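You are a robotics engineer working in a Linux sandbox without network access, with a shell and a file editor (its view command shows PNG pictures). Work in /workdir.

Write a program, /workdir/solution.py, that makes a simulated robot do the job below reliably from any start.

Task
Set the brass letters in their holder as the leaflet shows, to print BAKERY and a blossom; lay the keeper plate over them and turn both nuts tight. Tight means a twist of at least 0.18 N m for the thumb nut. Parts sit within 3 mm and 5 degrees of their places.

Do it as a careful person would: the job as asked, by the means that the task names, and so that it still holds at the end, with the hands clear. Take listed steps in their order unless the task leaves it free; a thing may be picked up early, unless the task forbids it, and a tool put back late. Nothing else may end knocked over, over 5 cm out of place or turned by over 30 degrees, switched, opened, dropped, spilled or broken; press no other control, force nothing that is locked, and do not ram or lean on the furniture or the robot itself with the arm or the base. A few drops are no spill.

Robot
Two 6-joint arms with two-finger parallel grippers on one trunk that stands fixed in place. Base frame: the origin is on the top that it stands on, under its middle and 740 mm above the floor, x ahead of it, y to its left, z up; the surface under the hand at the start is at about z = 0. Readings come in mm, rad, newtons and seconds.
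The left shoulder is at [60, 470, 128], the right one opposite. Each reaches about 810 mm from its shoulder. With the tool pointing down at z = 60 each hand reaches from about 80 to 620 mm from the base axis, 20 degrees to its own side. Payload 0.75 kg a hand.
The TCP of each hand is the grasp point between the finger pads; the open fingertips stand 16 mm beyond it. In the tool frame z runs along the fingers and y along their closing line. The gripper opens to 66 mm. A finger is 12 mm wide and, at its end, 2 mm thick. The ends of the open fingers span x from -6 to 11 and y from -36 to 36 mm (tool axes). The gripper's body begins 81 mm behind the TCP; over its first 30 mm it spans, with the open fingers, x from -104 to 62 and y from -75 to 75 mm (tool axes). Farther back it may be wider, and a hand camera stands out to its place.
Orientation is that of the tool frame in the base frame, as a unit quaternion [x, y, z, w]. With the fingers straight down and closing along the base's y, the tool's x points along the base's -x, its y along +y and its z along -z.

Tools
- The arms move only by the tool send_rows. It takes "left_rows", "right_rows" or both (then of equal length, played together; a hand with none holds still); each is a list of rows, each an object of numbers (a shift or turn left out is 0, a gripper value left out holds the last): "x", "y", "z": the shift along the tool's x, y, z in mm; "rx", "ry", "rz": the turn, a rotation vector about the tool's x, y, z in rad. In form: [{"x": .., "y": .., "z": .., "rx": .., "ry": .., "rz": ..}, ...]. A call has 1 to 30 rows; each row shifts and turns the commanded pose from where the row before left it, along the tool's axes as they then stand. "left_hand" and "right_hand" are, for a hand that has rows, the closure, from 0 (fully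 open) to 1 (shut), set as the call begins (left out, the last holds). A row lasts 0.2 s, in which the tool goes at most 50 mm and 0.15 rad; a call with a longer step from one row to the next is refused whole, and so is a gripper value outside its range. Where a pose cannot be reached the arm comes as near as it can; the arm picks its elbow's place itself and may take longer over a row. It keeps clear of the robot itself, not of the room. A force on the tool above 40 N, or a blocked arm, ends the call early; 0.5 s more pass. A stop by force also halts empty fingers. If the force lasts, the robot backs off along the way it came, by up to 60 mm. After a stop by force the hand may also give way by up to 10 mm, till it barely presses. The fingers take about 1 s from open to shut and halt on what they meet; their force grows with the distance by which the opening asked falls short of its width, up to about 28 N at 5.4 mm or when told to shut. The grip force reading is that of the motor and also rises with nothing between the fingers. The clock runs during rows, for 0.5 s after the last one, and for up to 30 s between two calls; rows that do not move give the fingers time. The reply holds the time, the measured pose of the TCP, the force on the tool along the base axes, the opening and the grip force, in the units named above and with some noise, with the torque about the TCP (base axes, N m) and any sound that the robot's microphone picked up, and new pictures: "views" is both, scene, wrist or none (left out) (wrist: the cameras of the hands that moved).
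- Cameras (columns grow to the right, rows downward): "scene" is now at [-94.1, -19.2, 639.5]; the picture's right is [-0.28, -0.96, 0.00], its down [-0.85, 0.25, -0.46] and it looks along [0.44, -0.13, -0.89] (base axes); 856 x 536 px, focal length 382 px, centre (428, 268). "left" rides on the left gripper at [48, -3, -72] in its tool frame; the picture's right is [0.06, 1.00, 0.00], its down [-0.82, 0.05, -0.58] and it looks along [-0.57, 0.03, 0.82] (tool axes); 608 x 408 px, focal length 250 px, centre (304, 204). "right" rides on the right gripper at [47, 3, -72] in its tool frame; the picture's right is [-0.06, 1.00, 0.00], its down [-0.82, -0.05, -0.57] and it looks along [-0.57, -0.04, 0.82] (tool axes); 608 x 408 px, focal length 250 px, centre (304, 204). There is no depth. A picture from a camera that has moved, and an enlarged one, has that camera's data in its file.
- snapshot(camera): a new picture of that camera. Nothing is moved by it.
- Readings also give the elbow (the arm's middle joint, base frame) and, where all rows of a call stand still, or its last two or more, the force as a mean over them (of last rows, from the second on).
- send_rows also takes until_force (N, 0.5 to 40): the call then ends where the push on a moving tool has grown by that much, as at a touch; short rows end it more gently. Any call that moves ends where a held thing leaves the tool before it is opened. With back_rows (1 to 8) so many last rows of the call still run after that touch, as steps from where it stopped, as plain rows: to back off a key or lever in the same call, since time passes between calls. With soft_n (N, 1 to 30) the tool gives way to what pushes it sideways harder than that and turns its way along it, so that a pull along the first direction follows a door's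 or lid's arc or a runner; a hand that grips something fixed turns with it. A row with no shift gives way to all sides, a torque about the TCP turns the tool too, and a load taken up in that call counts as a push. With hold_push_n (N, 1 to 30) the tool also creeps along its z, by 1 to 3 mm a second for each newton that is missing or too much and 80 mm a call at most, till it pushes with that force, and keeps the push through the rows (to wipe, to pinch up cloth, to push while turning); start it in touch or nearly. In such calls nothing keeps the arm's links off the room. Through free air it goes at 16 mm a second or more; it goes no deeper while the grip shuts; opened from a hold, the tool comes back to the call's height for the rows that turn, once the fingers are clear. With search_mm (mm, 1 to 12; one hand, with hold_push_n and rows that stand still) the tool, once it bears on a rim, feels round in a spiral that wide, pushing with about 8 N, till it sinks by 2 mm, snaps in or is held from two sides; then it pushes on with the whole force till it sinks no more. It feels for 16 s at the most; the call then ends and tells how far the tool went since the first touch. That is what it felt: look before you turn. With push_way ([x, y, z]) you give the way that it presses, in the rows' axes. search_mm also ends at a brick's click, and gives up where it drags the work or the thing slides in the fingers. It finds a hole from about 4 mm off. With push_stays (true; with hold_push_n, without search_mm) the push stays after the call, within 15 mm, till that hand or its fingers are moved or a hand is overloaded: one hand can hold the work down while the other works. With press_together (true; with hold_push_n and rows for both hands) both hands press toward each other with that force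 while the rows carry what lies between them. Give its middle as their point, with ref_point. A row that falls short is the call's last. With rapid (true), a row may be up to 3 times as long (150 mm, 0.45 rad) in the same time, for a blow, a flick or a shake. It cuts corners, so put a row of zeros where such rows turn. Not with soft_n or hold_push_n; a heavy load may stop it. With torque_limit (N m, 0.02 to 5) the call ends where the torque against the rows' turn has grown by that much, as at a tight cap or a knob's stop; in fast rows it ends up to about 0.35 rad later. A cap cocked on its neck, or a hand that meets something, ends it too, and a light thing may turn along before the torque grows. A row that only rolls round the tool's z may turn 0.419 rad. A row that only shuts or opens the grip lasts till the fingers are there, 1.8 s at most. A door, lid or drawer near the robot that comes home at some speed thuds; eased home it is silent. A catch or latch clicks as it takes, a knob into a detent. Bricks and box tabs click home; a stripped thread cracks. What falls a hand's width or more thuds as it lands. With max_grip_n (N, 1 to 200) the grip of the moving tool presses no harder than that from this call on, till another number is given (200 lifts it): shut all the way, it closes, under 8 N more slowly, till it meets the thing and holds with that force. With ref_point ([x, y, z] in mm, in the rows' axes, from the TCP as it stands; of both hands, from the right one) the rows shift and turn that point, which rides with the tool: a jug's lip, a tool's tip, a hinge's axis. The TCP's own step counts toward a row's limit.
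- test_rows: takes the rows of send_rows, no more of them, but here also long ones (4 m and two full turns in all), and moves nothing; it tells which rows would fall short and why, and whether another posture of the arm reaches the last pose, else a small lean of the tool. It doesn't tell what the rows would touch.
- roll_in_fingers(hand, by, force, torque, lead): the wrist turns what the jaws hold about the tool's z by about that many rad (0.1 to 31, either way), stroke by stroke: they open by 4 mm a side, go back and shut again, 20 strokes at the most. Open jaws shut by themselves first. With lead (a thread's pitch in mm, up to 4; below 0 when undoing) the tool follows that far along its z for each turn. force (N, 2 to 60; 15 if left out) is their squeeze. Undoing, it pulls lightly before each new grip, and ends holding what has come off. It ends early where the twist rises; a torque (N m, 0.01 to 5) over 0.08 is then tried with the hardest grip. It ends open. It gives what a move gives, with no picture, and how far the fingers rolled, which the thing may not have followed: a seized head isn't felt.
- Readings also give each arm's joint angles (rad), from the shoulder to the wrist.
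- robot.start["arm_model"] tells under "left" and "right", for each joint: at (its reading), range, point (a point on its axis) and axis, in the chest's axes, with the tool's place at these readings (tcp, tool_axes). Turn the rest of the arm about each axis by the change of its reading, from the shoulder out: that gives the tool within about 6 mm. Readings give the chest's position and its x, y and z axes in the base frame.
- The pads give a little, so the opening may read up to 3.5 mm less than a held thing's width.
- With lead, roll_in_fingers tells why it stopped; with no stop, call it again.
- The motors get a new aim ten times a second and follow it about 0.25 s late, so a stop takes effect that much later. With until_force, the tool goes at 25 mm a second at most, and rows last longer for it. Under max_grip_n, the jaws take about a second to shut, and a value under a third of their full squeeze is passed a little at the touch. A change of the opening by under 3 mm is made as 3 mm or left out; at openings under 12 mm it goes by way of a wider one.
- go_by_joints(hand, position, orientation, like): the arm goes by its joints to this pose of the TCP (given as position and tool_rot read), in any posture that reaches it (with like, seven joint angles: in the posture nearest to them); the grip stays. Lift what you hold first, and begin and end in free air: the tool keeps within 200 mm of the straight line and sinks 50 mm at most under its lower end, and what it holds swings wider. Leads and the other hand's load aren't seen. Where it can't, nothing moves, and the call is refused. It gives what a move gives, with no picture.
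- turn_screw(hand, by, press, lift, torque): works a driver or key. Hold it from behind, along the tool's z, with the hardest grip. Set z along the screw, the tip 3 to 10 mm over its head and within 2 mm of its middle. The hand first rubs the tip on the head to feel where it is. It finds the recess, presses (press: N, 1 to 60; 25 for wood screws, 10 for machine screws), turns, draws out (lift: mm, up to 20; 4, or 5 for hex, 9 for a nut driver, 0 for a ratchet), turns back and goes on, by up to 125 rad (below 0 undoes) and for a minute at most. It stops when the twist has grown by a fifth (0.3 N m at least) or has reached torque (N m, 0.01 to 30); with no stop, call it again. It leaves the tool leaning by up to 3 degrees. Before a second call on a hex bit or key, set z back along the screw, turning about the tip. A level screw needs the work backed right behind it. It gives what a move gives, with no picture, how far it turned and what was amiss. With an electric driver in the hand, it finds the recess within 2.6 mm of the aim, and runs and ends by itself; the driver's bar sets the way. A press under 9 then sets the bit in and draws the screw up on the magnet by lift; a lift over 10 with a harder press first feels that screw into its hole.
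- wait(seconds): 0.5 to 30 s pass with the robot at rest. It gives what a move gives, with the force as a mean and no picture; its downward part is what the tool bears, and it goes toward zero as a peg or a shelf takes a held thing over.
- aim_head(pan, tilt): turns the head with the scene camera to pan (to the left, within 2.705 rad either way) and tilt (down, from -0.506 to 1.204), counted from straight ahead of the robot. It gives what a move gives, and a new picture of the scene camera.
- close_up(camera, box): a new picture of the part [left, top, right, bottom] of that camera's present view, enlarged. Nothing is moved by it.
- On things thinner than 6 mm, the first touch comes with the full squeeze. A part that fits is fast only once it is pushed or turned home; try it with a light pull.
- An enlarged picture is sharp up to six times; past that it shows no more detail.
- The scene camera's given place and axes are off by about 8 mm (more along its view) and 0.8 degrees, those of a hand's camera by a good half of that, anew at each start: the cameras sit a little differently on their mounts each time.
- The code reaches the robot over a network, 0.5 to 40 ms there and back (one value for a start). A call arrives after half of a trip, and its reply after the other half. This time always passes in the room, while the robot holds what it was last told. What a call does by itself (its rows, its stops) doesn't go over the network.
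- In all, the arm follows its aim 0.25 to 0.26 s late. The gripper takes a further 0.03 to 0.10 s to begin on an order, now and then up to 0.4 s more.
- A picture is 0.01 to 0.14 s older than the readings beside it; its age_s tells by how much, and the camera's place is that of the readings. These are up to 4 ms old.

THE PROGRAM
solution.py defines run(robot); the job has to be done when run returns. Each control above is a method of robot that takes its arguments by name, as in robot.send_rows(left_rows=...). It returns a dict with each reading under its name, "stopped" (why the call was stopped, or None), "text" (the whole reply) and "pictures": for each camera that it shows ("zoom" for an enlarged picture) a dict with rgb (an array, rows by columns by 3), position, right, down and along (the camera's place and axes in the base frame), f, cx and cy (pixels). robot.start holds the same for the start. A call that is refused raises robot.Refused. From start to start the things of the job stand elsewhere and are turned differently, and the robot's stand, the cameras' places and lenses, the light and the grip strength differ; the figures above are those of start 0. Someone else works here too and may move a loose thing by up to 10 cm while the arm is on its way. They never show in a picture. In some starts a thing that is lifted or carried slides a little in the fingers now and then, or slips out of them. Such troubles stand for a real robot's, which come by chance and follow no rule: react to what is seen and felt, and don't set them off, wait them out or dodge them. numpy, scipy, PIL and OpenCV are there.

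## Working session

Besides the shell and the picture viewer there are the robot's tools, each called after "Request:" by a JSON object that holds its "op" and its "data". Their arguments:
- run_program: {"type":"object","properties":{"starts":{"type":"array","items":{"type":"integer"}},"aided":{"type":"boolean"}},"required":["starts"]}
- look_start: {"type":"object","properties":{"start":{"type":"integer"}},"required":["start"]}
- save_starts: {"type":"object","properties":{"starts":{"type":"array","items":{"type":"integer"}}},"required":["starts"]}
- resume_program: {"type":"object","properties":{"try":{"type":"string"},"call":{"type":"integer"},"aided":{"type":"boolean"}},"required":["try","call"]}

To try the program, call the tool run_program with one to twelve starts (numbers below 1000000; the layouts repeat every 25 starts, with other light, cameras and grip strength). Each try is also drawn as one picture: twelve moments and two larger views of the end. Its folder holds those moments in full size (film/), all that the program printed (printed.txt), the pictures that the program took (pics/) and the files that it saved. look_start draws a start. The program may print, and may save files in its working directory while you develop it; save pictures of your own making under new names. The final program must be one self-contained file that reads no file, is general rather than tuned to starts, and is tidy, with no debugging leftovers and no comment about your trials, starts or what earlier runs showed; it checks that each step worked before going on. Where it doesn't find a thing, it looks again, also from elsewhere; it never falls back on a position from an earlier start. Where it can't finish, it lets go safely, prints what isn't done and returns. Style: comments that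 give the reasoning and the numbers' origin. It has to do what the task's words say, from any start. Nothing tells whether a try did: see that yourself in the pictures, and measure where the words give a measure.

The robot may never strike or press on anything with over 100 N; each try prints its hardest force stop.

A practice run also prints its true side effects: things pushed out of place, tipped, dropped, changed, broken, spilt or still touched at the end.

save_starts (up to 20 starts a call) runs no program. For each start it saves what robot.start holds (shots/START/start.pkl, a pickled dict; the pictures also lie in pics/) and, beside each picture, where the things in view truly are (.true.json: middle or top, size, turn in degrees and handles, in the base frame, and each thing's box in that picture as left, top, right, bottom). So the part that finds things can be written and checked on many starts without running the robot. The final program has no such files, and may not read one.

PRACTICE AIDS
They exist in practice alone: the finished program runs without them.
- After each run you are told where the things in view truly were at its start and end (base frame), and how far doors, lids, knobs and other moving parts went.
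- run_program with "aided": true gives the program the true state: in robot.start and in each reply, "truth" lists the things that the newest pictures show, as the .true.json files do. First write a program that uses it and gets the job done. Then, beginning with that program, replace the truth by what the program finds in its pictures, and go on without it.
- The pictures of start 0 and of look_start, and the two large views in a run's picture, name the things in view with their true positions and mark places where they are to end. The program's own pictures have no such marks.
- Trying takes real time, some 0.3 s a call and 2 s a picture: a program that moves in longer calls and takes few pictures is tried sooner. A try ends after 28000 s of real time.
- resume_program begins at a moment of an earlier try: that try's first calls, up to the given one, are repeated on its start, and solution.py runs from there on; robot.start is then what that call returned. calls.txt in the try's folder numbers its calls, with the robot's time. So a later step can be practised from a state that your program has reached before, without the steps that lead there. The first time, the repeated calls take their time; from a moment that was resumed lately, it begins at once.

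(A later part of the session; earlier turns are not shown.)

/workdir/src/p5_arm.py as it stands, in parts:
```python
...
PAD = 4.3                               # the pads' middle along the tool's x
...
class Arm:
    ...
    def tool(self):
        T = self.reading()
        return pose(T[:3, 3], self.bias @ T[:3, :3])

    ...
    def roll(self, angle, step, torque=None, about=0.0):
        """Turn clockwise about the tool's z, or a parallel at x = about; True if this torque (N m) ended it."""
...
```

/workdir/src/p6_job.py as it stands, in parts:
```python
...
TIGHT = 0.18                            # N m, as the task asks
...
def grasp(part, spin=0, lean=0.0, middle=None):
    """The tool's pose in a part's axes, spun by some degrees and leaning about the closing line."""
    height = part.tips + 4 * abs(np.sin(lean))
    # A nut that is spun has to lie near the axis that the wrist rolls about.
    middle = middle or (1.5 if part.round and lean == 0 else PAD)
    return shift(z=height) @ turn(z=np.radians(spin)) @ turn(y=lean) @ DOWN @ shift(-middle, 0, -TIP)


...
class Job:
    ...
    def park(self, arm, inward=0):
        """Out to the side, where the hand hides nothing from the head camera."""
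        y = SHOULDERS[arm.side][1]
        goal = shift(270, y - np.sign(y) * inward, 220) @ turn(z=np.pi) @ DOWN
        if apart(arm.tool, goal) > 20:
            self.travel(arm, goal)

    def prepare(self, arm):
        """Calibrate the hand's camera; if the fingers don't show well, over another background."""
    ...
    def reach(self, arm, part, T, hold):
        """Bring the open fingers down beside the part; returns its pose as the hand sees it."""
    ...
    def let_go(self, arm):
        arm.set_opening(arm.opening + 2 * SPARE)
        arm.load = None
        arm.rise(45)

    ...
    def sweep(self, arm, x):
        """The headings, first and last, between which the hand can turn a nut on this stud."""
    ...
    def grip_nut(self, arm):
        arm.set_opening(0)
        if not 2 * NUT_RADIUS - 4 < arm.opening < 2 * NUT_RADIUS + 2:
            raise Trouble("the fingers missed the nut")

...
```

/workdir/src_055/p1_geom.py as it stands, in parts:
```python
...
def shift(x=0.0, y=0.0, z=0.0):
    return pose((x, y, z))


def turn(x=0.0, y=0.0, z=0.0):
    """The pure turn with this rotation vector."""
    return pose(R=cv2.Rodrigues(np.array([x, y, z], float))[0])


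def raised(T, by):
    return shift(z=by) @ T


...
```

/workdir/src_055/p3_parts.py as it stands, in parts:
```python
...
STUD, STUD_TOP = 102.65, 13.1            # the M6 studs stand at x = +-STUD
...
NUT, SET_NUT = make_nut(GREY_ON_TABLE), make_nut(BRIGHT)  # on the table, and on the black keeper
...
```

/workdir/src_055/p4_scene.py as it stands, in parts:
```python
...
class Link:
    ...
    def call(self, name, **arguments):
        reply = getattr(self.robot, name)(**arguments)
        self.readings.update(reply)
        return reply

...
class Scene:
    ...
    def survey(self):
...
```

```bash
cd /workdir && cmp solution.py /tmp/clean_056.py && echo same && ls runs | tail -15 && cat /tmp/x.py && grep -n "def tighten" -A75 src/p6_job.py src/p5*.py | head -150
```

```text
same
053_start106
054_start0
055_start0
056_start112
056_start113
056_start114
056_start115
056_start116
056_start117
056_start118
056_start119
056_start120
056_start121
056_start122
056_start124

def yaw(j):
    j.link.call("snapshot", camera="right")
    t = [x for x in j.link.readings.get("truth") or [] if "nut" in x["name"]]
    return [(x["centre"], x["yaw"]) for x in t]
def run(robot):
    j = _J["j"] = Job(robot); arm = j.right
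    j.prepare(j.left); j.prepare(arm); j.scene.survey()
    print([x for x in j.link.readings["truth"] if "nut" in x["name"]][0])
    x = STUD; first, last = j.sweep(arm, x)
    T = shift(*j.scene.nuts[x][:3, 3]) @ turn(z=first)
    def Mz(): return round(j.link.readings["right_torque"][2] * 100)
    def series(n, step):
        out = []
        for k in range(n):
            j.link.call("send_rows", right_rows=[{"rz": step / 3}] * 3, ref_point=[PAD, 0., 0.])
            arm.aim = arm.aim @ shift(PAD) @ turn(z=step) @ shift(-PAD); out.append(Mz())
        return out
    for dz in (0, -2, 2):
        T = j.reach(arm, SET_NUT, T, raised(grasp(SET_NUT, middle=PAD), dz))
        print("dz", dz, "free", series(8, 0.03), yaw(j))
        j.grip_nut(arm)
        print(" grip", arm.opening, j.link.readings["right_finger_force"], series(24, 0.03), yaw(j))
        j.let_go(arm)
src/p6_job.py:495:    def tighten(self, x):
src/p6_job.py-496-        arm = self.right
src/p6_job.py-497-        first, last = self.sweep(arm, x)
src/p6_job.py-498-        T = self.run_down(arm, shift(*self.scene.nuts[x][:3, 3]) @ turn(z=first), first - last)
src/p6_job.py-499-        # The last twist: slowly, and on the middle of the pads, where they slip only at some 0.35 N m.
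src/p6_job.py-500-        # The stop on torque leaves the joints' friction out. A weak grip gets a smaller margin.
src/p6_job.py-501-        for margin in (1.6, 1.4, 1.25, 1.1):
src/p6_job.py-502-            T = self.reach(arm, SET_NUT, T, grasp(SET_NUT, middle=PAD))
src/p6_job.py-503-            self.grip_nut(arm)
src/p6_job.py-504-            tight = arm.roll(0.6, 0.02, margin * TIGHT, PAD)
src/p6_job.py-505-            self.let_go(arm)
src/p6_job.py-506-            if tight:
src/p6_job.py-507-                return self.tight.add(x)
src/p6_job.py-508-        raise Trouble("the nut doesn't get tight")
src/p6_job.py-509-
src/p6_job.py-510-    # ----- the whole
src/p6_job.py-511-
src/p6_job.py-512-    def undone(self):
src/p6_job.py-513-        scene = self.scene
src/p6_job.py-514-        steps = [f"set the {part.name}" for part in LINE[len(scene.seated):]]
src/p6_job.py-515-        steps += [] if scene.covered else ["lay the keeper on"]
src/p6_job.py-516-        for x, side in ((STUD, "right"), (-STUD, "left")):
src/p6_job.py-517-            # A nut that is down shows 5 mm over the holder, one that is just started 12 mm.
src/p6_job.py-518-            down = x in scene.nuts and scene.nuts[x][2, 3] < HOLDER_TOP + 9
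src/p6_job.py-519-            steps += [] if down and x in self.tight else [f"tighten the {side} nut"]
src/p6_job.py-520-        return steps
src/p6_job.py-521-
src/p6_job.py-522-    def step(self):
src/p6_job.py-523-        """Do the first thing that the survey shows to be undone."""
src/p6_job.py-524-        scene = self.scene
src/p6_job.py-525-        x = STUD if "tighten the right nut" in self.undone() else -STUD
src/p6_job.py-526-        if len(scene.seated) < len(LINE):
src/p6_job.py-527-            self.set_block(scene.find(LINE[len(scene.seated)]))
src/p6_job.py-528-        elif not scene.covered:
src/p6_job.py-529-            self.lay_keeper()
src/p6_job.py-530-        elif x in scene.nuts:
src/p6_job.py-531-            self.tighten(x)
src/p6_job.py-532-        else:
src/p6_job.py-533-            self.start_nut(scene.find(NUT, 2 - len(scene.nuts)), x)
src/p6_job.py-534-
src/p6_job.py-535-    def withdraw(self, arm):
src/p6_job.py-536-        """Put down what the hand still holds, and park it."""
src/p6_job.py-537-        if arm.load is not None and arm.opening > EMPTY:
src/p6_job.py-538-            arm.rise(np.clip(CRUISE - arm.tool[2, 3], 0, 35))
src/p6_job.py-539-            self.put_down(arm, self.free_spot(arm, arm.load, inv(arm.grip), self.scene.obstacles()))
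src/p6_job.py-540-        elif arm.shut:
src/p6_job.py-541-            self.let_go(arm)
src/p6_job.py-542-        self.park(arm)
src/p6_job.py-543-
src/p6_job.py-544-    def abandon(self, arm):
src/p6_job.py-545-        """The last resort: lower the load where it is, till it touches, and let go."""
src/p6_job.py-546-        if arm.load is not None:
src/p6_job.py-547-            with contextlib.suppress(Trouble):
src/p6_job.py-548-                arm.command([raised(arm.aim, -arm.held[2, 3] - 10)], 8, until_force=10)
src/p6_job.py-549-        self.let_go(arm)
src/p6_job.py-550-
src/p6_job.py-551-    def run(self):
src/p6_job.py-552-        setbacks = Trouble, self.link.robot.Refused, ValueError, cv2.error  # the last two: a fit that ran wild
src/p6_job.py-553-        rounds = collections.Counter()  # by the steps that are left
src/p6_job.py-554-        while max(rounds.values(), default=0) < 12:
src/p6_job.py-555-            try:
src/p6_job.py-556-                for arm in (self.left, self.right):
src/p6_job.py-557-                    self.withdraw(arm)
src/p6_job.py-558-                    self.prepare(arm)
src/p6_job.py-559-                self.scene.survey()
src/p6_job.py-560-                if not self.undone():
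src/p6_job.py-561-                    return print("Done.")
src/p6_job.py-562-                self.step()
src/p6_job.py-563-                self.variant = 0
src/p6_job.py-564-            except setbacks as trouble:
src/p6_job.py-565-                print(f"Trying again: {trouble}.")
src/p6_job.py-566-                self.variant = (self.variant + 1) % 3
src/p6_job.py-567-            rounds[tuple(self.undone())] += 1
src/p6_job.py-568-        for arm in (self.left, self.right):
src/p6_job.py-569-            try:
src/p6_job.py-570-                self.withdraw(arm)
```

```bash
cd /workdir && d=$(ls -d runs/056_start124*) && ls $d && cat $d/printed.txt && tail -70 $d/calls.txt | cut -c1-220
```

```text
calls.txt
film
film.png
pics
printed.txt
solution.py
Trying again: the K is not where it was.
Trying again: the nut doesn't get tight.
Trying again: the nut doesn't get tight.
Trying again: the nut doesn't get tight.
Done.
1088 1857.5 s send_rows
1089 1857.5 s close_up
1090 1858.5 s send_rows
1091 1860.4 s send_rows
1092 1869.9 s send_rows
1093 1871.8 s send_rows
1094 1872.9 s send_rows
1095 1879.5 s send_rows
1096 1880.8 s send_rows
1097 1881.8 s aim_head
1098 1883.7 s close_up
1099 1884.0 s close_up
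1100 1884.3 s close_up
1101 1891.6 s send_rows
1102 1893.2 s send_rows
1103 1895.7 s send_rows
1104 1897.9 s send_rows
1105 1897.9 s close_up
1106 1900.8 s send_rows
1107 1900.8 s close_up
1108 1901.8 s send_rows
1109 1903.9 s send_rows
1110 1904.8 s send_rows
1111 1906.8 s send_rows
1112 1907.9 s send_rows
1113 1909.9 s send_rows
1114 1911.6 s send_rows
1115 1913.7 s send_rows
1116 1913.8 s close_up
1117 1916.7 s send_rows
1118 1916.7 s close_up
1119 1917.7 s send_rows
1120 1919.8 s send_rows
1121 1928.8 s send_rows
1122 1929.5 s send_rows
1123 1931.4 s send_rows
1124 1932.6 s send_rows
1125 1935.3 s send_rows
1126 1937.9 s send_rows
1127 1940.0 s send_rows
1128 1940.0 s close_up
1129 1942.9 s send_rows
1130 1942.9 s close_up
1131 1943.9 s send_rows
1132 1945.8 s send_rows
1133 1955.1 s send_rows
1134 1955.8 s send_rows
1135 1958.2 s send_rows
1136 1959.5 s send_rows
1137 1962.3 s send_rows
1138 1964.4 s send_rows
1139 1966.5 s send_rows
1140 1966.6 s close_up
1141 1969.5 s send_rows
1142 1969.5 s close_up
1143 1971.7 s send_rows
1144 1971.7 s close_up
1145 1972.7 s send_rows
1146 1973.4 s send_rows
1147 1975.5 s send_rows
1148 1978.9 s send_rows
1149 1981.0 s send_rows
1150 1982.2 s send_rows
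1151 1988.7 s send_rows
1152 1990.0 s send_rows
1153 1991.0 s aim_head
1154 1993.0 s close_up
1155 1993.2 s close_up
1156 1993.4 s close_up
1157 1994.2 s close_up
```

```bash
cd /workdir && grep -n "aim_head" runs/056_start124/calls.txt | tail -30 && sed -n 400,510p src/p6_job.py && grep -n "def roll" -A30 src/*.py && cat build.sh
```

```text
9:9 25.9 s aim_head
53:53 86.9 s aim_head
83:83 132.1 s aim_head
115:115 178.5 s aim_head
146:146 225.6 s aim_head
174:174 267.6 s aim_head
185:185 288.6 s aim_head
214:214 333.6 s aim_head
241:241 372.4 s aim_head
269:269 414.6 s aim_head
299:299 460.2 s aim_head
334:334 512.9 s aim_head
366:366 561.7 s aim_head
395:395 604.6 s aim_head
451:451 664.7 s aim_head
488:488 715.0 s aim_head
600:600 985.0 s aim_head
670:670 1126.4 s aim_head
737:737 1256.5 s aim_head
766:766 1309.8 s aim_head
858:858 1418.7 s aim_head
1040:1040 1766.5 s aim_head
1097:1097 1881.8 s aim_head
1153:1153 1991.0 s aim_head

    def stays(self, arm):
        """True if the nut between the fingers stands a light pull; else it is lifted off its stud."""
        arm.load = None                 # in its thread it must not be carried off: the holder would come along
        down, level = arm.aim, arm.tool[2, 3]
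        # The first 8 mm or so of a lift only take up the joints' friction, which reads as 3 to 5 N.
        # The holder would come up from about 12 N on.
        for lift in range(4, 30, 2):
            arm.command([raised(down, lift)], 4)
            if arm.lift > 8:
                break
            if arm.tool[2, 3] > level + 5:
                arm.load = NUT
                arm.rise(20)
                return False
        arm.command([raised(down, 2)], 6)
        return True

    def catches(self, arm, tip):
        """Lower the nut on the stud's tip and turn it a little; True if it then stays there."""
        # It sinks by 1.1 mm to the thread; the rest of the way presses it there with some 6 N.
        arm.move([tip @ shift(z=-2.7) @ inv(arm.grip)], 3)
        axis, arm.load = shift(*arm.held[:3, 3]), None
        arm.command([axis @ turn(z=-a) @ inv(axis) @ arm.aim for a in np.arange(0.1, FIRST_TURN, 0.1)], 3)
        return self.stays(arm)

    def turn_over(self, arm):
        """A nut takes the thread from one side only, and both look alike. From one lean to the
        other the hand turns it by 80 degrees, so it is stood on its rim halfway."""
        stages = [(part, grasp(part, lean=LEAN), part.resting(turn(y=-LEAN - LOW_LEAN))) for part in (NUT, *NUT.lying)]
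        uses = [(arm, part, attitude, hold) for part, hold, turned in stages for attitude in (turned, shift())]
        spot = self.spot_for([*uses, (arm, NUT, shift(), inv(arm.grip))], self.scene.obstacles())
        if spot is None:
            raise Trouble("there is no room to turn the nut over")
        self.put_down(arm, spot)
        for part, hold, turned in stages:
            self.pick(arm, part, spot, hold)
            self.put_down(arm, spot @ turned)

    def start_nut(self, thing, x):
        """Set a nut on its stud and give it a first turn, so that it stays there."""
        if not self.fetch(thing):
            return
        arm = self.right
        first, last = self.sweep(arm, x)
        # Along the row, the glyphs show between the fingers.
        along = np.clip(-np.pi / 2 - 0.15 * self.variant, last + FIRST_TURN, first)
        facing = turn(z=along - heading(self.scene.holder))
        # First from where the glyphs show; then from beside the stud, which the nut would hide.
        holder = self.approach(arm, shift(x - np.sign(x) * 30, 0, STUD_TOP + 18) @ facing)
        arm.settle(holder @ shift(x, 0, STUD_TOP + 10) @ facing @ shift(-17) @ inv(arm.grip))
        holder = self.observe(arm, holder)
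        tip = self.sight_stud(arm, holder, x) @ facing
        # The chamfer takes the nut from 1.2 mm off; if it didn't, try round about.
        for aside in ((0.4, 0), (0.4, 0), (1.6, 0), (-0.8, 0), (0.4, 1.2), (0.4, -1.2)):
            holder = self.align(arm, holder, tip @ shift(*aside, 3), (0.5, 0.5))
            if self.catches(arm, holder @ tip @ shift(*aside)):
                return self.let_go(arm)
            if tilt(DOWN @ arm.grip) > 0.1:
                raise Trouble("the nut has tilted in the fingers")
        self.turn_over(arm)
        raise Trouble("the nut didn't catch its thread")

    def grip_nut(self, arm):
        arm.set_opening(0)
        if not 2 * NUT_RADIUS - 4 < arm.opening < 2 * NUT_RADIUS + 2:
            raise Trouble("the fingers missed the nut")

    def run_down(self, arm, T, sweep):
        """Spin the nut at T down to the keeper, in strokes of this angle; returns where it then is."""
        hold = grasp(SET_NUT)
        T = self.reach(arm, SET_NUT, T, hold)
        start = arm.wrist
        for _ in range(int(9 * 2 * np.pi / sweep) + 2):  # 7 mm of thread, and some to spare
            self.grip_nut(arm)
            seated = arm.roll(sweep - (arm.wrist - start), 0.2, TIGHT * 0.8)
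            sunk = PITCH * (arm.wrist - start) / (2 * np.pi)
            if seated:
                self.let_go(arm)
                return raised(T, -sunk)
            self.tight.clear()          # the keeper may settle, so the other nut is tried again
            arm.set_opening(2 * NUT_RADIUS + 2 * SPARE)
            arm.roll(start - arm.wrist, 0.4)
            arm.command([raised(arm.aim, -sunk)], 5)
            # Fingertips that sank onto the keeper would rub there and feign a tight nut.
            T = self.sight(arm, SET_NUT, raised(T, -sunk), False)
            if apart(arm.tool, T @ hold) > 3 or not -2.5 < (arm.tool - T @ hold)[2, 3] < 1.5:
                arm.move([raised(arm.tool, 30)], 15)
                T = self.reach(arm, SET_NUT, T, hold)
        self.grip_nut(arm)
        arm.grip = inv(hold)
        if not self.stays(arm):
            self.turn_over(arm)
        raise Trouble("the nut didn't come down")

    def tighten(self, x):
        arm = self.right
        first, last = self.sweep(arm, x)
        T = self.run_down(arm, shift(*self.scene.nuts[x][:3, 3]) @ turn(z=first), first - last)
        # The last twist: slowly, and on the middle of the pads, where they slip only at some 0.35 N m.
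        # The stop on torque leaves the joints' friction out. A weak grip gets a smaller margin.
        for margin in (1.6, 1.4, 1.25, 1.1):
            T = self.reach(arm, SET_NUT, T, grasp(SET_NUT, middle=PAD))
            self.grip_nut(arm)
            tight = arm.roll(0.6, 0.02, margin * TIGHT, PAD)
            self.let_go(arm)
            if tight:
                return self.tight.add(x)
        raise Trouble("the nut doesn't get tight")

    # ----- the whole
src/p5_arm.py:186:    def roll(self, angle, step, torque=None, about=0.0):
src/p5_arm.py-187-        """Turn clockwise about the tool's z, or a parallel at x = about; True if this torque (N m) ended it."""
src/p5_arm.py-188-        n = int(abs(angle) / step) + 1
src/p5_arm.py-189-        options = {"torque_limit": torque} if torque else {}
src/p5_arm.py-190-        options.update({"ref_point": [about, 0.0, 0.0]} if about else {})
src/p5_arm.py-191-        stopped = self.send([{"rz": float(angle / n)}] * n, **options)
src/p5_arm.py-192-        if not stopped:
src/p5_arm.py-193-            self.aim = self.aim @ shift(about) @ turn(z=angle) @ shift(-about)
src/p5_arm.py-194-        return stopped
src/p5_arm.py-195-
src/p5_arm.py-196-    def look(self, point, zoom):
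src/p5_arm.py-197-        self.eye.T = self.tool @ self.mount
src/p5_arm.py-198-        return self.link.close_up(self.side, self.eye, point, zoom)
src/p5_arm.py-199-
src/p5_arm.py-200-    def hidden(self, view, load=True):
src/p5_arm.py-201-        """Mask of what the fingers and their load hide."""
src/p5_arm.py-202-        bodies = [carry(self.tool, finger) for finger in fingers(self.opening)]
src/p5_arm.py-203-        if load and self.load is not None:
src/p5_arm.py-204-            bodies += [carry(self.held, body) for body in self.load.solids]
src/p5_arm.py-205-        return view.cover(bodies)
src/p5_arm.py-206-
src/p5_arm.py-207-    def level(self, T, facing=None):
src/p5_arm.py-208-        """T is truly level and, if given, has this heading: the rest is the error of the tool's reading."""
src/p5_arm.py-209-        fix = turn(z=0 if facing is None else wrap(facing - heading(T))) @ turn(*np.cross(T[:3, 2], UP))
src/p5_arm.py-210-        self.bias = fix[:3, :3] @ self.bias
src/p5_arm.py-211-        tcp = shift(*self.tool[:3, 3])
src/p5_arm.py-212-        return tcp @ fix @ inv(tcp) @ T
src/p5_arm.py-213-
src/p5_arm.py-214-    def calibrate(self):
src/p5_arm.py-215-        """The camera sits some 3 mm off its given place, and 6 mm along its view: find it from the open fingers."""
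src/p5_arm.py-216-        self.set_opening(OPEN)
#!/bin/bash
# ./build.sh [dev]
cd /workdir
python3 - "$@" <<'PY'
import glob,sys
parts=[open(f).read().strip('\n') for f in sorted(glob.glob('src/p*.py'))]
s=parts[0]+'\n\n'+'\n\n\n'.join(parts[1:])+'\n'
for a in sys.argv[1:]: s+=open('dev/debug.py' if a=='dev' else a).read()
open('solution.py','w').write(s)
compile(s,'solution.py','exec'); print(len(s.split('\n')),'lines')
PY
```

```bash
cd /workdir && cat > /tmp/x.py <<'EOF'

def yaw(j):
    j.link.call("snapshot", camera="right")
    t = [x for x in j.link.readings.get("truth") or [] if "nut" in x["name"]]
    return [(x["centre"][2], x["yaw"]) for x in t]
def run(robot):
    j = _J["j"] = Job(robot); arm = j.right
    j.prepare(j.left); j.prepare(arm); j.scene.survey()
    print([x for x in j.link.readings["truth"] if "nut" in x["name"]][0])
    def Mz(): return round(j.link.readings["right_torque"][2] * 100)
    def series(n, step):
        out = []
        for k in range(n):
            j.link.call("send_rows", right_rows=[{"rz": step / 3}] * 3, ref_point=[PAD, 0., 0.])
            arm.aim = arm.aim @ shift(PAD) @ turn(z=step) @ shift(-PAD); out.append(Mz())
        return out
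    for x in (STUD, -STUD):
        first, last = j.sweep(arm, x)
        T = shift(*j.scene.nuts[x][:3, 3]) @ turn(z=first)
        for dz in (0, 2, -2):
            T = j.reach(arm, SET_NUT, T, raised(grasp(SET_NUT, middle=PAD), dz))
            print("x", x, "dz", dz, "free", series(6, 0.03), yaw(j))
            j.grip_nut(arm)
            print(" grip", arm.opening, j.link.readings["right_finger_force"], series(24, 0.03), yaw(j))
            j.let_go(arm)
        j.park(arm)
EOF
./build.sh dev /tmp/x.py
```

```text
1672 lines
```

Request:
{"op": "resume_program", "data": {"try": "056_start124", "call": 1153, "aided": true}}

```text
start 124: the program ran to its end; ended at 2349 s after 280 calls; force stops 0; side effects: none; picture: runs/057_start124/film.png
truly, at the start (base frame, mm): letter b block middle [318.0, 43.0, 12.0], turned 79.0 degrees; letter a block middle [184.0, -332.0, 12.0], turned 35.0 degrees; letter k block middle [36.0, 259.0, 12.0], turned -133.0 degrees; letter e block middle [187.0, 96.0, 12.0], turned -23.0 degrees; letter r block middle [112.0, -339.0, 12.0], turned 38.0 degrees; letter y block middle [302.0, -91.0, 12.0], turned -35.0 degrees; blossom block middle [200.0, -402.0, 12.0], turned 37.0 degrees; keeper plate middle [203.0, -162.0, 17.0], turned -85.0 degrees; thumb nut middle [201.0, 281.0, 5.0], turned -24.0 degrees; thumb nut middle [-41.0, -163.0, 5.0], turned -3.0 degrees; leaflet middle [477.0, -51.0, 133.0], turned -90.0 degrees; gold foil reel middle [510.0, -390.0, 50.0], turned 90.0 degrees; silver foil reel middle [490.0, -470.0, 30.0], turned 90.0 degrees; keeper rest middle [203.0, -162.0, 7.0], turned -85.0 degrees; type holder middle [110.0, -60.0, 20.0], turned -90.0 degrees; letter p block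 middle [20.0, 130.0, 12.0], turned -86.0 degrees
truly, at the end (base frame, mm): letter b block middle [110.0, -120.0, 26.0], turned -90.0 degrees; letter a block middle [109.0, -101.0, 26.0], turned -90.0 degrees; letter k block middle [110.0, -81.0, 26.0], turned -90.0 degrees; letter e block middle [110.0, -62.0, 26.0], turned -90.0 degrees; letter r block middle [110.0, -43.0, 26.0], turned -90.0 degrees; letter y block middle [110.0, -23.0, 26.0], turned -90.0 degrees; blossom block middle [110.0, -3.0, 26.0], turned 90.0 degrees; keeper plate middle [110.0, -60.0, 24.0], turned -90.0 degrees; thumb nut middle [109.0, 42.0, 32.0], turned 42.0 degrees; thumb nut middle [109.0, -163.0, 32.0], turned -32.0 degrees; silver foil reel middle [490.0, -470.0, 30.0], turned 90.0 degrees; gold foil reel middle [510.0, -390.0, 50.0], turned 90.0 degrees; cake slice blank right side middle [168.0, 692.0, 1.0], turned to -0.0 degrees (shut 90.0, open 0.0); letter f block middle [30.0, -330.0, 12.0], turned -85.0 degrees; cake slice blank right ear middle [59.0, 660.0, 1.0], turned to -0.0 degrees (shut 107.0, open 0.0); leaflet middle [459.0, 750.0, 133.0], turned -90.0 degrees
truly, parts that move: cake slice blank right side turns from 90 (shut) to 0 (open) degrees: -0 at the start, -0 to -0 on the way, -0 at the end; cake slice blank right ear turns from 107 (shut) to 0 (open) degrees: -0 at the start, -0 to -0 on the way, -0 at the end
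{'name': 'thumb nut', 'centre': [110.0, 42.0, 32.0], 'size': [26.0, 26.0, 10.0], 'yaw': 55.0, 'tilt': 0, 'foot_top_z': [26.0, 37.0]}
x 102.65 dz 0 free [7, 9, 7, 8, 7, 8] [(32.0, 55.0), (32.0, -26.0)]
 grip 24.4 19.8 [24, 32, 34, 28, 28, 23, 26, 27, 22, 17, 18, 18, 14, 9, 15, 9, 18, 23, 25, 30, 32, 36, 34, 25] [(32.0, 55.0), (32.0, -27.0)]
x 102.65 dz 2 free [7, 10, 10, 10, 8, 7] [(32.0, 55.0), (32.0, -27.0)]
 grip 24.4 20.3 [19, 26, 28, 30, 29, 30, 31, 23, 23, 20, 21, 19, 22, 12, 14, 16, 8, 13, 21, 20, 28, 35, 30, 22] [(32.0, 55.0), (32.0, -28.0)]
x 102.65 dz -2 free [8, 6, 11, 10, 12, 8] [(32.0, 55.0), (31.0, -28.0)]
 grip 24.4 19.7 [23, 30, 28, 35, 33, 30, 28, 31, 27, 23, 28, 26, 23, 18, 20, 22, 15, 14, 15, 12, 24, 25, 23, 30] [(32.0, 55.0), (31.0, -32.0)]
x -102.65 dz 0 free [3, 7, 12, 7, 8, 6] [(32.0, 55.0), (32.0, -32.0)]
 grip 24.8 20.1 [25, 24, 25, 20, 20, 17, 16, 13, 14, 13, 16, 21, 21, 30, 28, 30, 28, 21, 28, 25, 19, 19, 17, 18] [(32.0, 54.0), (32.0, -32.0)]
x -102.65 dz 2 free [6, 9, 6, 5, 6, 7] [(32.0, 54.0), (32.0, -32.0)]
 grip 24.8 19.3 [28, 26, 25, 25, 20, 21, 18, 16, 18, 11, 10, 11, 13, 19, 25, 29, 27, 25, 24, 20, 20, 22, 19, 15] [(32.0, 53.0), (32.0, -32.0)]
x -102.65 dz -2 free [5, 10, 13, 7, 7, 12] [(31.0, 53.0), (31.0, -32.0)]
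 grip 24.8 19.8 [31, 30, 27, 26, 23, 22, 20, 21, 18, 17, 17, 18, 18, 7, 14, 19, 27, 30, 30, 32, 32, 31, 34, 36] [(31.0, 42.0), (31.0, -32.0)]
```

```bash
cd /workdir && cat > /tmp/x2.py <<'EOF'

def run(robot):
    j = _J["j"] = Job(robot); arm = j.right
    j.prepare(j.left); j.prepare(arm); j.scene.survey()
    def yaw(snap=False):
        if snap: j.link.call("snapshot", camera="right")
        t = [x for x in j.link.readings.get("truth") or [] if "nut" in x["name"]]
        t.sort(key=lambda n: abs(n["centre"][1] - arm.tool[1, 3]))
        return t[0]["yaw"] if t else None
    def Mz(): return round(j.link.readings["right_torque"][2] * 100)
    def series(n, step):
        out = []
        for k in range(n):
            j.link.call("send_rows", right_rows=[{"rz": step / 3}] * 3, ref_point=[PAD, 0., 0.])
            arm.aim = arm.aim @ shift(PAD) @ turn(z=step) @ shift(-PAD)
            m = Mz(); y = yaw()
            out.append(f"{y:.0f}:{m}" if y is not None else f"?:{m}")
        return " ".join(out)
    for x in (STUD, -STUD):
        first, last = j.sweep(arm, x)
        T = shift(*j.scene.nuts[x][:3, 3]) @ turn(z=(first + last) / 2)
        T = j.reach(arm, SET_NUT, T, grasp(SET_NUT, middle=PAD))
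        print("x", x, "sweep", first, last, "left at", yaw(True))
        print(" free", series(5, 0.03), "|", series(5, -0.03))
        j.grip_nut(arm)
        print(" grip", arm.opening, j.link.readings["right_finger_force"])
        print(" undo", series(30, -0.05), yaw(True))
        print(" redo", series(50, 0.04), yaw(True))
        j.let_go(arm)
        j.park(arm)
EOF
./build.sh dev /tmp/x2.py
```

```text
1676 lines
```

Request:
{"op": "resume_program", "data": {"try": "056_start124", "call": 1153, "aided": true}}

```text
start 124: the program ran to its end; ended at 2277 s after 232 calls; force stops 0; side effects: none; picture: runs/058_start124/film.png
truly, at the start (base frame, mm): letter b block middle [318.0, 43.0, 12.0], turned 79.0 degrees; letter a block middle [184.0, -332.0, 12.0], turned 35.0 degrees; letter k block middle [36.0, 259.0, 12.0], turned -133.0 degrees; letter e block middle [187.0, 96.0, 12.0], turned -23.0 degrees; letter r block middle [112.0, -339.0, 12.0], turned 38.0 degrees; letter y block middle [302.0, -91.0, 12.0], turned -35.0 degrees; blossom block middle [200.0, -402.0, 12.0], turned 37.0 degrees; keeper plate middle [203.0, -162.0, 17.0], turned -85.0 degrees; thumb nut middle [201.0, 281.0, 5.0], turned -24.0 degrees; thumb nut middle [-41.0, -163.0, 5.0], turned -3.0 degrees; leaflet middle [477.0, -51.0, 133.0], turned -90.0 degrees; gold foil reel middle [510.0, -390.0, 50.0], turned 90.0 degrees; silver foil reel middle [490.0, -470.0, 30.0], turned 90.0 degrees; keeper rest middle [203.0, -162.0, 7.0], turned -85.0 degrees; type holder middle [110.0, -60.0, 20.0], turned -90.0 degrees; letter p block middle [20.0, 130.0, 12.0], turned -86.0 degrees
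truly, at the end (base frame, mm): letter b block middle [110.0, -119.0, 26.0], turned -90.0 degrees; letter a block middle [110.0, -101.0, 26.0], turned -90.0 degrees; letter k block middle [110.0, -80.0, 26.0], turned -90.0 degrees; letter e block middle [110.0, -61.0, 26.0], turned -90.0 degrees; letter r block middle [110.0, -42.0, 26.0], turned -90.0 degrees; letter y block middle [110.0, -22.0, 26.0], turned -90.0 degrees; blossom block middle [110.0, -2.0, 26.0], turned 90.0 degrees; keeper plate middle [110.0, -59.0, 24.0], turned -90.0 degrees; thumb nut middle [110.0, 43.0, 32.0], turned 38.0 degrees; thumb nut middle [109.0, -162.0, 32.0], turned -26.0 degrees; silver foil reel middle [490.0, -470.0, 30.0], turned 90.0 degrees; gold foil reel middle [510.0, -390.0, 50.0], turned 90.0 degrees; cake slice blank right side middle [168.0, 692.0, 1.0], turned to -0.0 degrees (shut 90.0, open 0.0); letter f block middle [30.0, -330.0, 12.0], turned -85.0 degrees; cake slice blank right ear middle [59.0, 660.0, 1.0], turned to -0.0 degrees (shut 107.0, open 0.0); leaflet middle [459.0, 750.0, 133.0], turned -90.0 degrees
truly, parts that move: cake slice blank right side turns from 90 (shut) to 0 (open) degrees: -0 at the start, -0 to -0 on the way, -0 at the end; cake slice blank right ear turns from 107 (shut) to 0 (open) degrees: -0 at the start, -0 to -0 on the way, -0 at the end
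x 102.65 sweep 1.011735996975902 -4.388264003024097 left at -26.0
 free -26:10 -26:10 -26:9 -26:12 -26:7 | -26:-3 -26:-4 -26:-5 -26:-2 -26:-9
 grip 24.8 20.1
 undo -26:-24 -26:-22 -26:-18 -26:-12 -25:-16 -25:-12 -25:-6 -25:-15 -25:-19 -25:-30 -25:-28 -25:-20 -25:-21 -25:-21 -25:-20 -25:-15 -25:-12 -24:-10 -24:-17 -24:-18 -24:-34 -24:-29 -24:-28 -24:-20 -24:-23 -24:-21 -24:-16 -23:-13 -23:-12 -23:-20 -23.0
 redo -23:30 -24:29 -24:26 -24:29 -24:22 -24:22 -24:25 -24:22 -24:17 -24:14 -24:10 -24:17 -24:21 -24:24 -24:32 -24:27 -24:34 -25:20 -25:17 -25:23 -25:18 -25:12 -25:13 -25:15 -25:11 -25:21 -25:25 -25:26 -25:28 -25:27 -25:22 -25:21 -25:18 -25:19 -25:12 -25:11 -25:12 -25:8 -25:12 -25:23 -26:28 -26:32 -26:26 -26:28 -26:25 -26:18 -26:19 -26:18 -26:16 -26:15 -26.0
x -102.65 sweep -0.3262900233391499 -4.3262900233391495 left at 55.0
 free 55:4 55:10 55:8 55:12 55:7 | 55:-12 55:-9 55:-8 55:-6 55:-10
 grip 24.8 20.1
 undo 56:-25 56:-19 56:-20 56:-12 56:-17 56:-15 56:-14 56:-18 58:-21 61:-23 63:-25 65:-25 68:-25 71:-22 74:-17 77:-17 79:-15 82:-13 85:-13 88:-14 91:-8 94:-12 97:-11 99:-11 102:-14 105:-12 108:-13 111:-10 114:-10 117:-13 117.0
 redo 115:10 113:10 111:8 109:8 106:11 104:7 102:12 100:13 98:15 95:9 93:13 91:17 89:14 86:17 84:17 82:20 80:19 78:22 76:25 74:29 72:23 69:23 68:24 66:27 64:27 61:24 60:27 58:29 56:26 54:30 52:33 50:29 48:32 47:33 45:33 43:32 41:29 41:34 40:28 40:30 40:29 39:25 39:24 39:23 39:9 39:15 39:20 39:23 39:24 38:23 38.0
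```

```bash
cd /workdir
cat > /tmp/x3.py <<'EOF'

def run(robot):
    j = _J["j"] = Job(robot); arm = j.right
    j.prepare(j.left); j.prepare(arm); j.scene.survey()
    def yaw():
        t = [x for x in j.link.readings.get("truth") or [] if "nut" in x["name"]]
        t.sort(key=lambda n: abs(n["centre"][1] - arm.tool[1, 3]))
        return t[0]["yaw"] if t else None
    for x in (-STUD, STUD):
        first, last = j.sweep(arm, x)
        T = shift(*j.scene.nuts[x][:3, 3]) @ turn(z=first)
        for step, dz, limit in ((0.02, 0, 1.6), (0.02, 0, 1.6), (0.02, 0, 1.6), (0.06, 0, 1.6), (0.06, 0, 1.6), (0.14, 0, 1.6), (0.14, 0, 1.6), (0.14, 0, 0), (0.14, 0, 0), (0.02, -2, 1.6), (0.02, -2, 1.6), (0.14, -2, 0), (0.02, 0, 1.25), (0.02, 0, 1.1)):
            T = j.reach(arm, SET_NUT, T, raised(grasp(SET_NUT, middle=PAD), dz))
            j.grip_nut(arm)
            w0 = arm.wrist; y0 = yaw(); o = arm.opening; z = arm.tool[2, 3]
            s = arm.roll(0.6, step, limit * TIGHT, PAD)
            print(f"x {x} step {step} dz {dz} limit {limit} open {o} z {z:.1f} stop {bool(s)} rolled {arm.wrist - w0:.2f} yaw {y0} -> {yaw()}")
            j.let_go(arm)
        j.park(arm)
EOF
./build.sh dev /tmp/x3.py; grep -n "^PAD\|^SET_NUT\|^NUT\|^TIGHT\|^SPARE" src/*.py; grep -n "def grasp" -A22 src/*.py; grep -n "def reach" -A32 src/p6_job.py
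```

```text
1665 lines
src/p3_parts.py:48:NUT_RADIUS, NUT_TOP = 13.05, 10.5
src/p3_parts.py:171:NUT, SET_NUT = make_nut(GREY_ON_TABLE), make_nut(BRIGHT)  # on the table, and on the black keeper
src/p5_arm.py:10:PAD = 4.3                               # the pads' middle along the tool's x
src/p6_job.py:5:SPARE = 7.0                             # gap at each finger as it comes down or lets go
src/p6_job.py:9:TIGHT = 0.18                            # N m, as the task asks
src/p6_job.py:14:def grasp(part, spin=0, lean=0.0, middle=None):
src/p6_job.py-15-    """The tool's pose in a part's axes, spun by some degrees and leaning about the closing line."""
src/p6_job.py-16-    height = part.tips + 4 * abs(np.sin(lean))
src/p6_job.py-17-    # A nut that is spun has to lie near the axis that the wrist rolls about.
src/p6_job.py-18-    middle = middle or (1.5 if part.round and lean == 0 else PAD)
src/p6_job.py-19-    return shift(z=height) @ turn(z=np.radians(spin)) @ turn(y=lean) @ DOWN @ shift(-middle, 0, -TIP)
src/p6_job.py-20-
src/p6_job.py-21-
src/p6_job.py-22-def righting(part, hold):
src/p6_job.py-23-    """How to put down a part that is held so. A tipped block is turned back as far as the hand can
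src/p6_job.py-24-    lean, if that brings it within 0.4 rad of its next stable attitude, into which it then sinks."""
src/p6_job.py-25-    angle = min(part.tipped, (LOW_LEAN if part in NUT.lying else LEAN) + np.arctan2(-hold[0, 2], -hold[2, 2]))
src/p6_job.py-26-    useful = part.tipped and abs(hold[1, 1]) > 0.99 and angle > part.tipped - 0.4
src/p6_job.py-27-    return part.resting(turn(y=-angle)) if useful else None
src/p6_job.py-28-
src/p6_job.py-29-
src/p6_job.py-30-def span(part, hold):
src/p6_job.py-31-    """The part's width between the fingers."""
src/p6_job.py-32-    if part is KEEPER and abs(hold[1, 3]) > RAIL / 2:
src/p6_job.py-33-        return PLATE[1] - WINDOW[1]
src/p6_job.py-34-    return 2 * (part.grip[1] if part.round else np.abs(hold[:2, 1]) @ part.grip)
src/p6_job.py-35-
src/p6_job.py-36-
103:    def reach(self, arm, part, T, hold):
104-        """Bring the open fingers down beside the part; returns its pose as the hand sees it."""
105-        above = part.top + 5 - carry(hold, (0, 0, TIP))[2]
106-        lookout = T @ raised(hold, above + 20 + 10 * self.variant)
107-        self.travel(arm, raised(lookout, 5))
108-        arm.set_opening(span(part, hold) + 2 * SPARE)
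109-        arm.settle(lookout)
110-        surveyed, T = T, self.sight(arm, part, T, True)
111-        arm.errors.append((T - surveyed)[:3, 3])
112-        # Two pictures have to agree, or someone is just moving it.
113-        for _ in range(6):
114-            arm.settle(T @ raised(hold, above))
115-            before, T = T, self.sight(arm, part, T, False)
116-            if apart(before, T) < 2.5 and apart(inv(T) @ arm.tool, hold) < 1.5:
117-                break
118-        else:
119-            raise Trouble(f"the hand doesn't come to rest over the {part.name}")
120-        arm.move([T @ hold], 8)
121-        short = (arm.tool - T @ hold)[2, 3]
122-        if 1.5 < short < 5:             # so little is the joints' friction
123-            arm.command([raised(arm.aim, -short)], 4)
124-        if (arm.tool - T @ hold)[2, 3] > 3:
125-            raise Trouble(f"the fingers didn't get down beside the {part.name}")
126-        return T
127-
128-    def pick(self, arm, part, T, hold):
129-        T = self.reach(arm, part, T, hold)
130-        arm.set_opening(0)
131-        # A block that is taken askew either stays so or turns square to the pads.
132-        skew = 0 if part.round else (heading(hold @ DOWN) + np.pi / 4) % (np.pi / 2) - np.pi / 4
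133-        miss, skew = min((abs(span(part, turn(z=-a) @ hold) - 1.2 - arm.opening), a) for a in (0, skew))
134-        if miss > part.play:
135-            raise Trouble(f"the fingers missed the {part.name}")
```

Request:
{"op": "resume_program", "data": {"try": "056_start124", "call": 1153, "aided": true}}

```text
start 124: the program ran to its end; ended at 2663 s after 359 calls; force stops 0; side effects: none; picture: runs/059_start124/film.png
truly, at the start (base frame, mm): letter b block middle [318.0, 43.0, 12.0], turned 79.0 degrees; letter a block middle [184.0, -332.0, 12.0], turned 35.0 degrees; letter k block middle [36.0, 259.0, 12.0], turned -133.0 degrees; letter e block middle [187.0, 96.0, 12.0], turned -23.0 degrees; letter r block middle [112.0, -339.0, 12.0], turned 38.0 degrees; letter y block middle [302.0, -91.0, 12.0], turned -35.0 degrees; blossom block middle [200.0, -402.0, 12.0], turned 37.0 degrees; keeper plate middle [203.0, -162.0, 17.0], turned -85.0 degrees; thumb nut middle [201.0, 281.0, 5.0], turned -24.0 degrees; thumb nut middle [-41.0, -163.0, 5.0], turned -3.0 degrees; leaflet middle [477.0, -51.0, 133.0], turned -90.0 degrees; gold foil reel middle [510.0, -390.0, 50.0], turned 90.0 degrees; silver foil reel middle [490.0, -470.0, 30.0], turned 90.0 degrees; keeper rest middle [203.0, -162.0, 7.0], turned -85.0 degrees; type holder middle [110.0, -60.0, 20.0], turned -90.0 degrees; letter p block middle [20.0, 130.0, 12.0], turned -86.0 degrees
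truly, at the end (base frame, mm): letter b block middle [110.0, -120.0, 26.0], turned -90.0 degrees; letter a block middle [110.0, -102.0, 26.0], turned -90.0 degrees; letter k block middle [110.0, -81.0, 26.0], turned -90.0 degrees; letter e block middle [110.0, -62.0, 26.0], turned -90.0 degrees; letter r block middle [110.0, -43.0, 26.0], turned -90.0 degrees; letter y block middle [110.0, -23.0, 26.0], turned -90.0 degrees; blossom block middle [110.0, -3.0, 26.0], turned 90.0 degrees; keeper plate middle [110.0, -60.0, 24.0], turned -90.0 degrees; thumb nut middle [110.0, 42.0, 32.0], turned 52.0 degrees; thumb nut middle [109.0, -163.0, 32.0], turned -29.0 degrees; silver foil reel middle [490.0, -470.0, 30.0], turned 90.0 degrees; gold foil reel middle [510.0, -390.0, 50.0], turned 90.0 degrees; cake slice blank right side middle [168.0, 692.0, 1.0], turned to -0.0 degrees (shut 90.0, open 0.0); letter f block middle [30.0, -330.0, 12.0], turned -85.0 degrees; cake slice blank right ear middle [59.0, 660.0, 1.0], turned to -0.0 degrees (shut 107.0, open 0.0); brown slice lid middle [257.0, -759.0, 16.0], turned -170.0 degrees
truly, parts that move: cake slice blank right side turns from 90 (shut) to 0 (open) degrees: -0 at the start, -0 to -0 on the way, -0 at the end; cake slice blank right ear turns from 107 (shut) to 0 (open) degrees: -0 at the start, -0 to -0 on the way, -0 at the end
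-> 55.0
x -102.65 step 0.02 dz 0 limit 1.6 open 24.4 z 48.2 stop False rolled 0.59 yaw 55.0 -> 54.0
x -102.65 step 0.02 dz 0 limit 1.6 open 24.4 z 49.6 stop False rolled 0.58 yaw 55.0 -> 54.0
x -102.65 step 0.06 dz 0 limit 1.6 open 24.4 z 49.7 stop False rolled 0.58 yaw 54.0 -> 54.0
x -102.65 step 0.06 dz 0 limit 1.6 open 24.4 z 49.3 stop False rolled 0.58 yaw 54.0 -> 54.0
x -102.65 step 0.14 dz 0 limit 1.6 open 24.4 z 49.3 stop False rolled 0.59 yaw 54.0 -> 54.0
x -102.65 step 0.14 dz 0 limit 1.6 open 24.4 z 49.3 stop False rolled 0.58 yaw 54.0 -> 54.0
x -102.65 step 0.14 dz 0 limit 0 open 24.4 z 48.8 stop False rolled 0.58 yaw 54.0 -> 54.0
x -102.65 step 0.14 dz 0 limit 0 open 24.4 z 50.2 stop False rolled 0.59 yaw 54.0 -> 54.0
x -102.65 step 0.02 dz -2 limit 1.6 open 24.4 z 48.9 stop False rolled 0.58 yaw 54.0 -> 53.0
x -102.65 step 0.02 dz -2 limit 1.6 open 24.4 z 47.7 stop False rolled 0.59 yaw 53.0 -> 53.0
x -102.65 step 0.14 dz -2 limit 0 open 24.4 z 48.4 stop False rolled 0.57 yaw 53.0 -> 53.0
x -102.65 step 0.02 dz 0 limit 1.25 open 24.4 z 50.7 stop False rolled 0.59 yaw 53.0 -> 52.0
x -102.65 step 0.02 dz 0 limit 1.1 open 24.8 z 49.6 stop True rolled 0.15 yaw 52.0 -> 52.0
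x 102.65 step 0.02 dz 0 limit 1.6 open 24.8 z 47.6 stop False rolled 0.59 yaw -26.0 -> -26.0
x 102.65 step 0.02 dz 0 limit 1.6 open 25.2 z 47.9 stop False rolled 0.60 yaw -26.0 -> -27.0
x 102.65 step 0.02 dz 0 limit 1.6 open 25.2 z 49.4 stop False rolled 0.60 yaw -27.0 -> -27.0
x 102.65 step 0.06 dz 0 limit 1.6 open 25.2 z 49.2 stop False rolled 0.60 yaw -27.0 -> -27.0
x 102.65 step 0.06 dz 0 limit 1.6 open 25.2 z 48.3 stop False rolled 0.59 yaw -27.0 -> -27.0
x 102.65 step 0.14 dz 0 limit 1.6 open 25.2 z 48.8 stop False rolled 0.60 yaw -27.0 -> -27.0
x 102.65 step 0.14 dz 0 limit 1.6 open 25.2 z 48.8 stop False rolled 0.60 yaw -27.0 -> -27.0
x 102.65 step 0.14 dz 0 limit 0 open 25.2 z 49.1 stop False rolled 0.60 yaw -27.0 -> -27.0
x 102.65 step 0.14 dz 0 limit 0 open 25.2 z 47.5 stop False rolled 0.59 yaw -27.0 -> -27.0
x 102.65 step 0.02 dz -2 limit 1.6 open 25.2 z 47.0 stop False rolled 0.60 yaw -27.0 -> -28.0
x 102.65 step 0.02 dz -2 limit 1.6 open 25.2 z 46.7 stop False rolled 0.60 yaw -28.0 -> -28.0
x 102.65 step 0.14 dz -2 limit 0 open 25.2 z 46.5 stop False rolled 0.60 yaw -28.0 -> -28.0
x 102.65 step 0.02 dz 0 limit 1.25 open 25.2 z 49.3 stop False rolled 0.60 yaw -28.0 -> -29.0
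x 102.65 step 0.02 dz 0 limit 1.1 open 25.2 z 48.0 stop True rolled 0.31 yaw -29.0 -> -29.0
```

```bash
cd /workdir && ./build.sh && cmp solution.py /tmp/clean_056.py && echo same
```

```text
1564 lines
same
```

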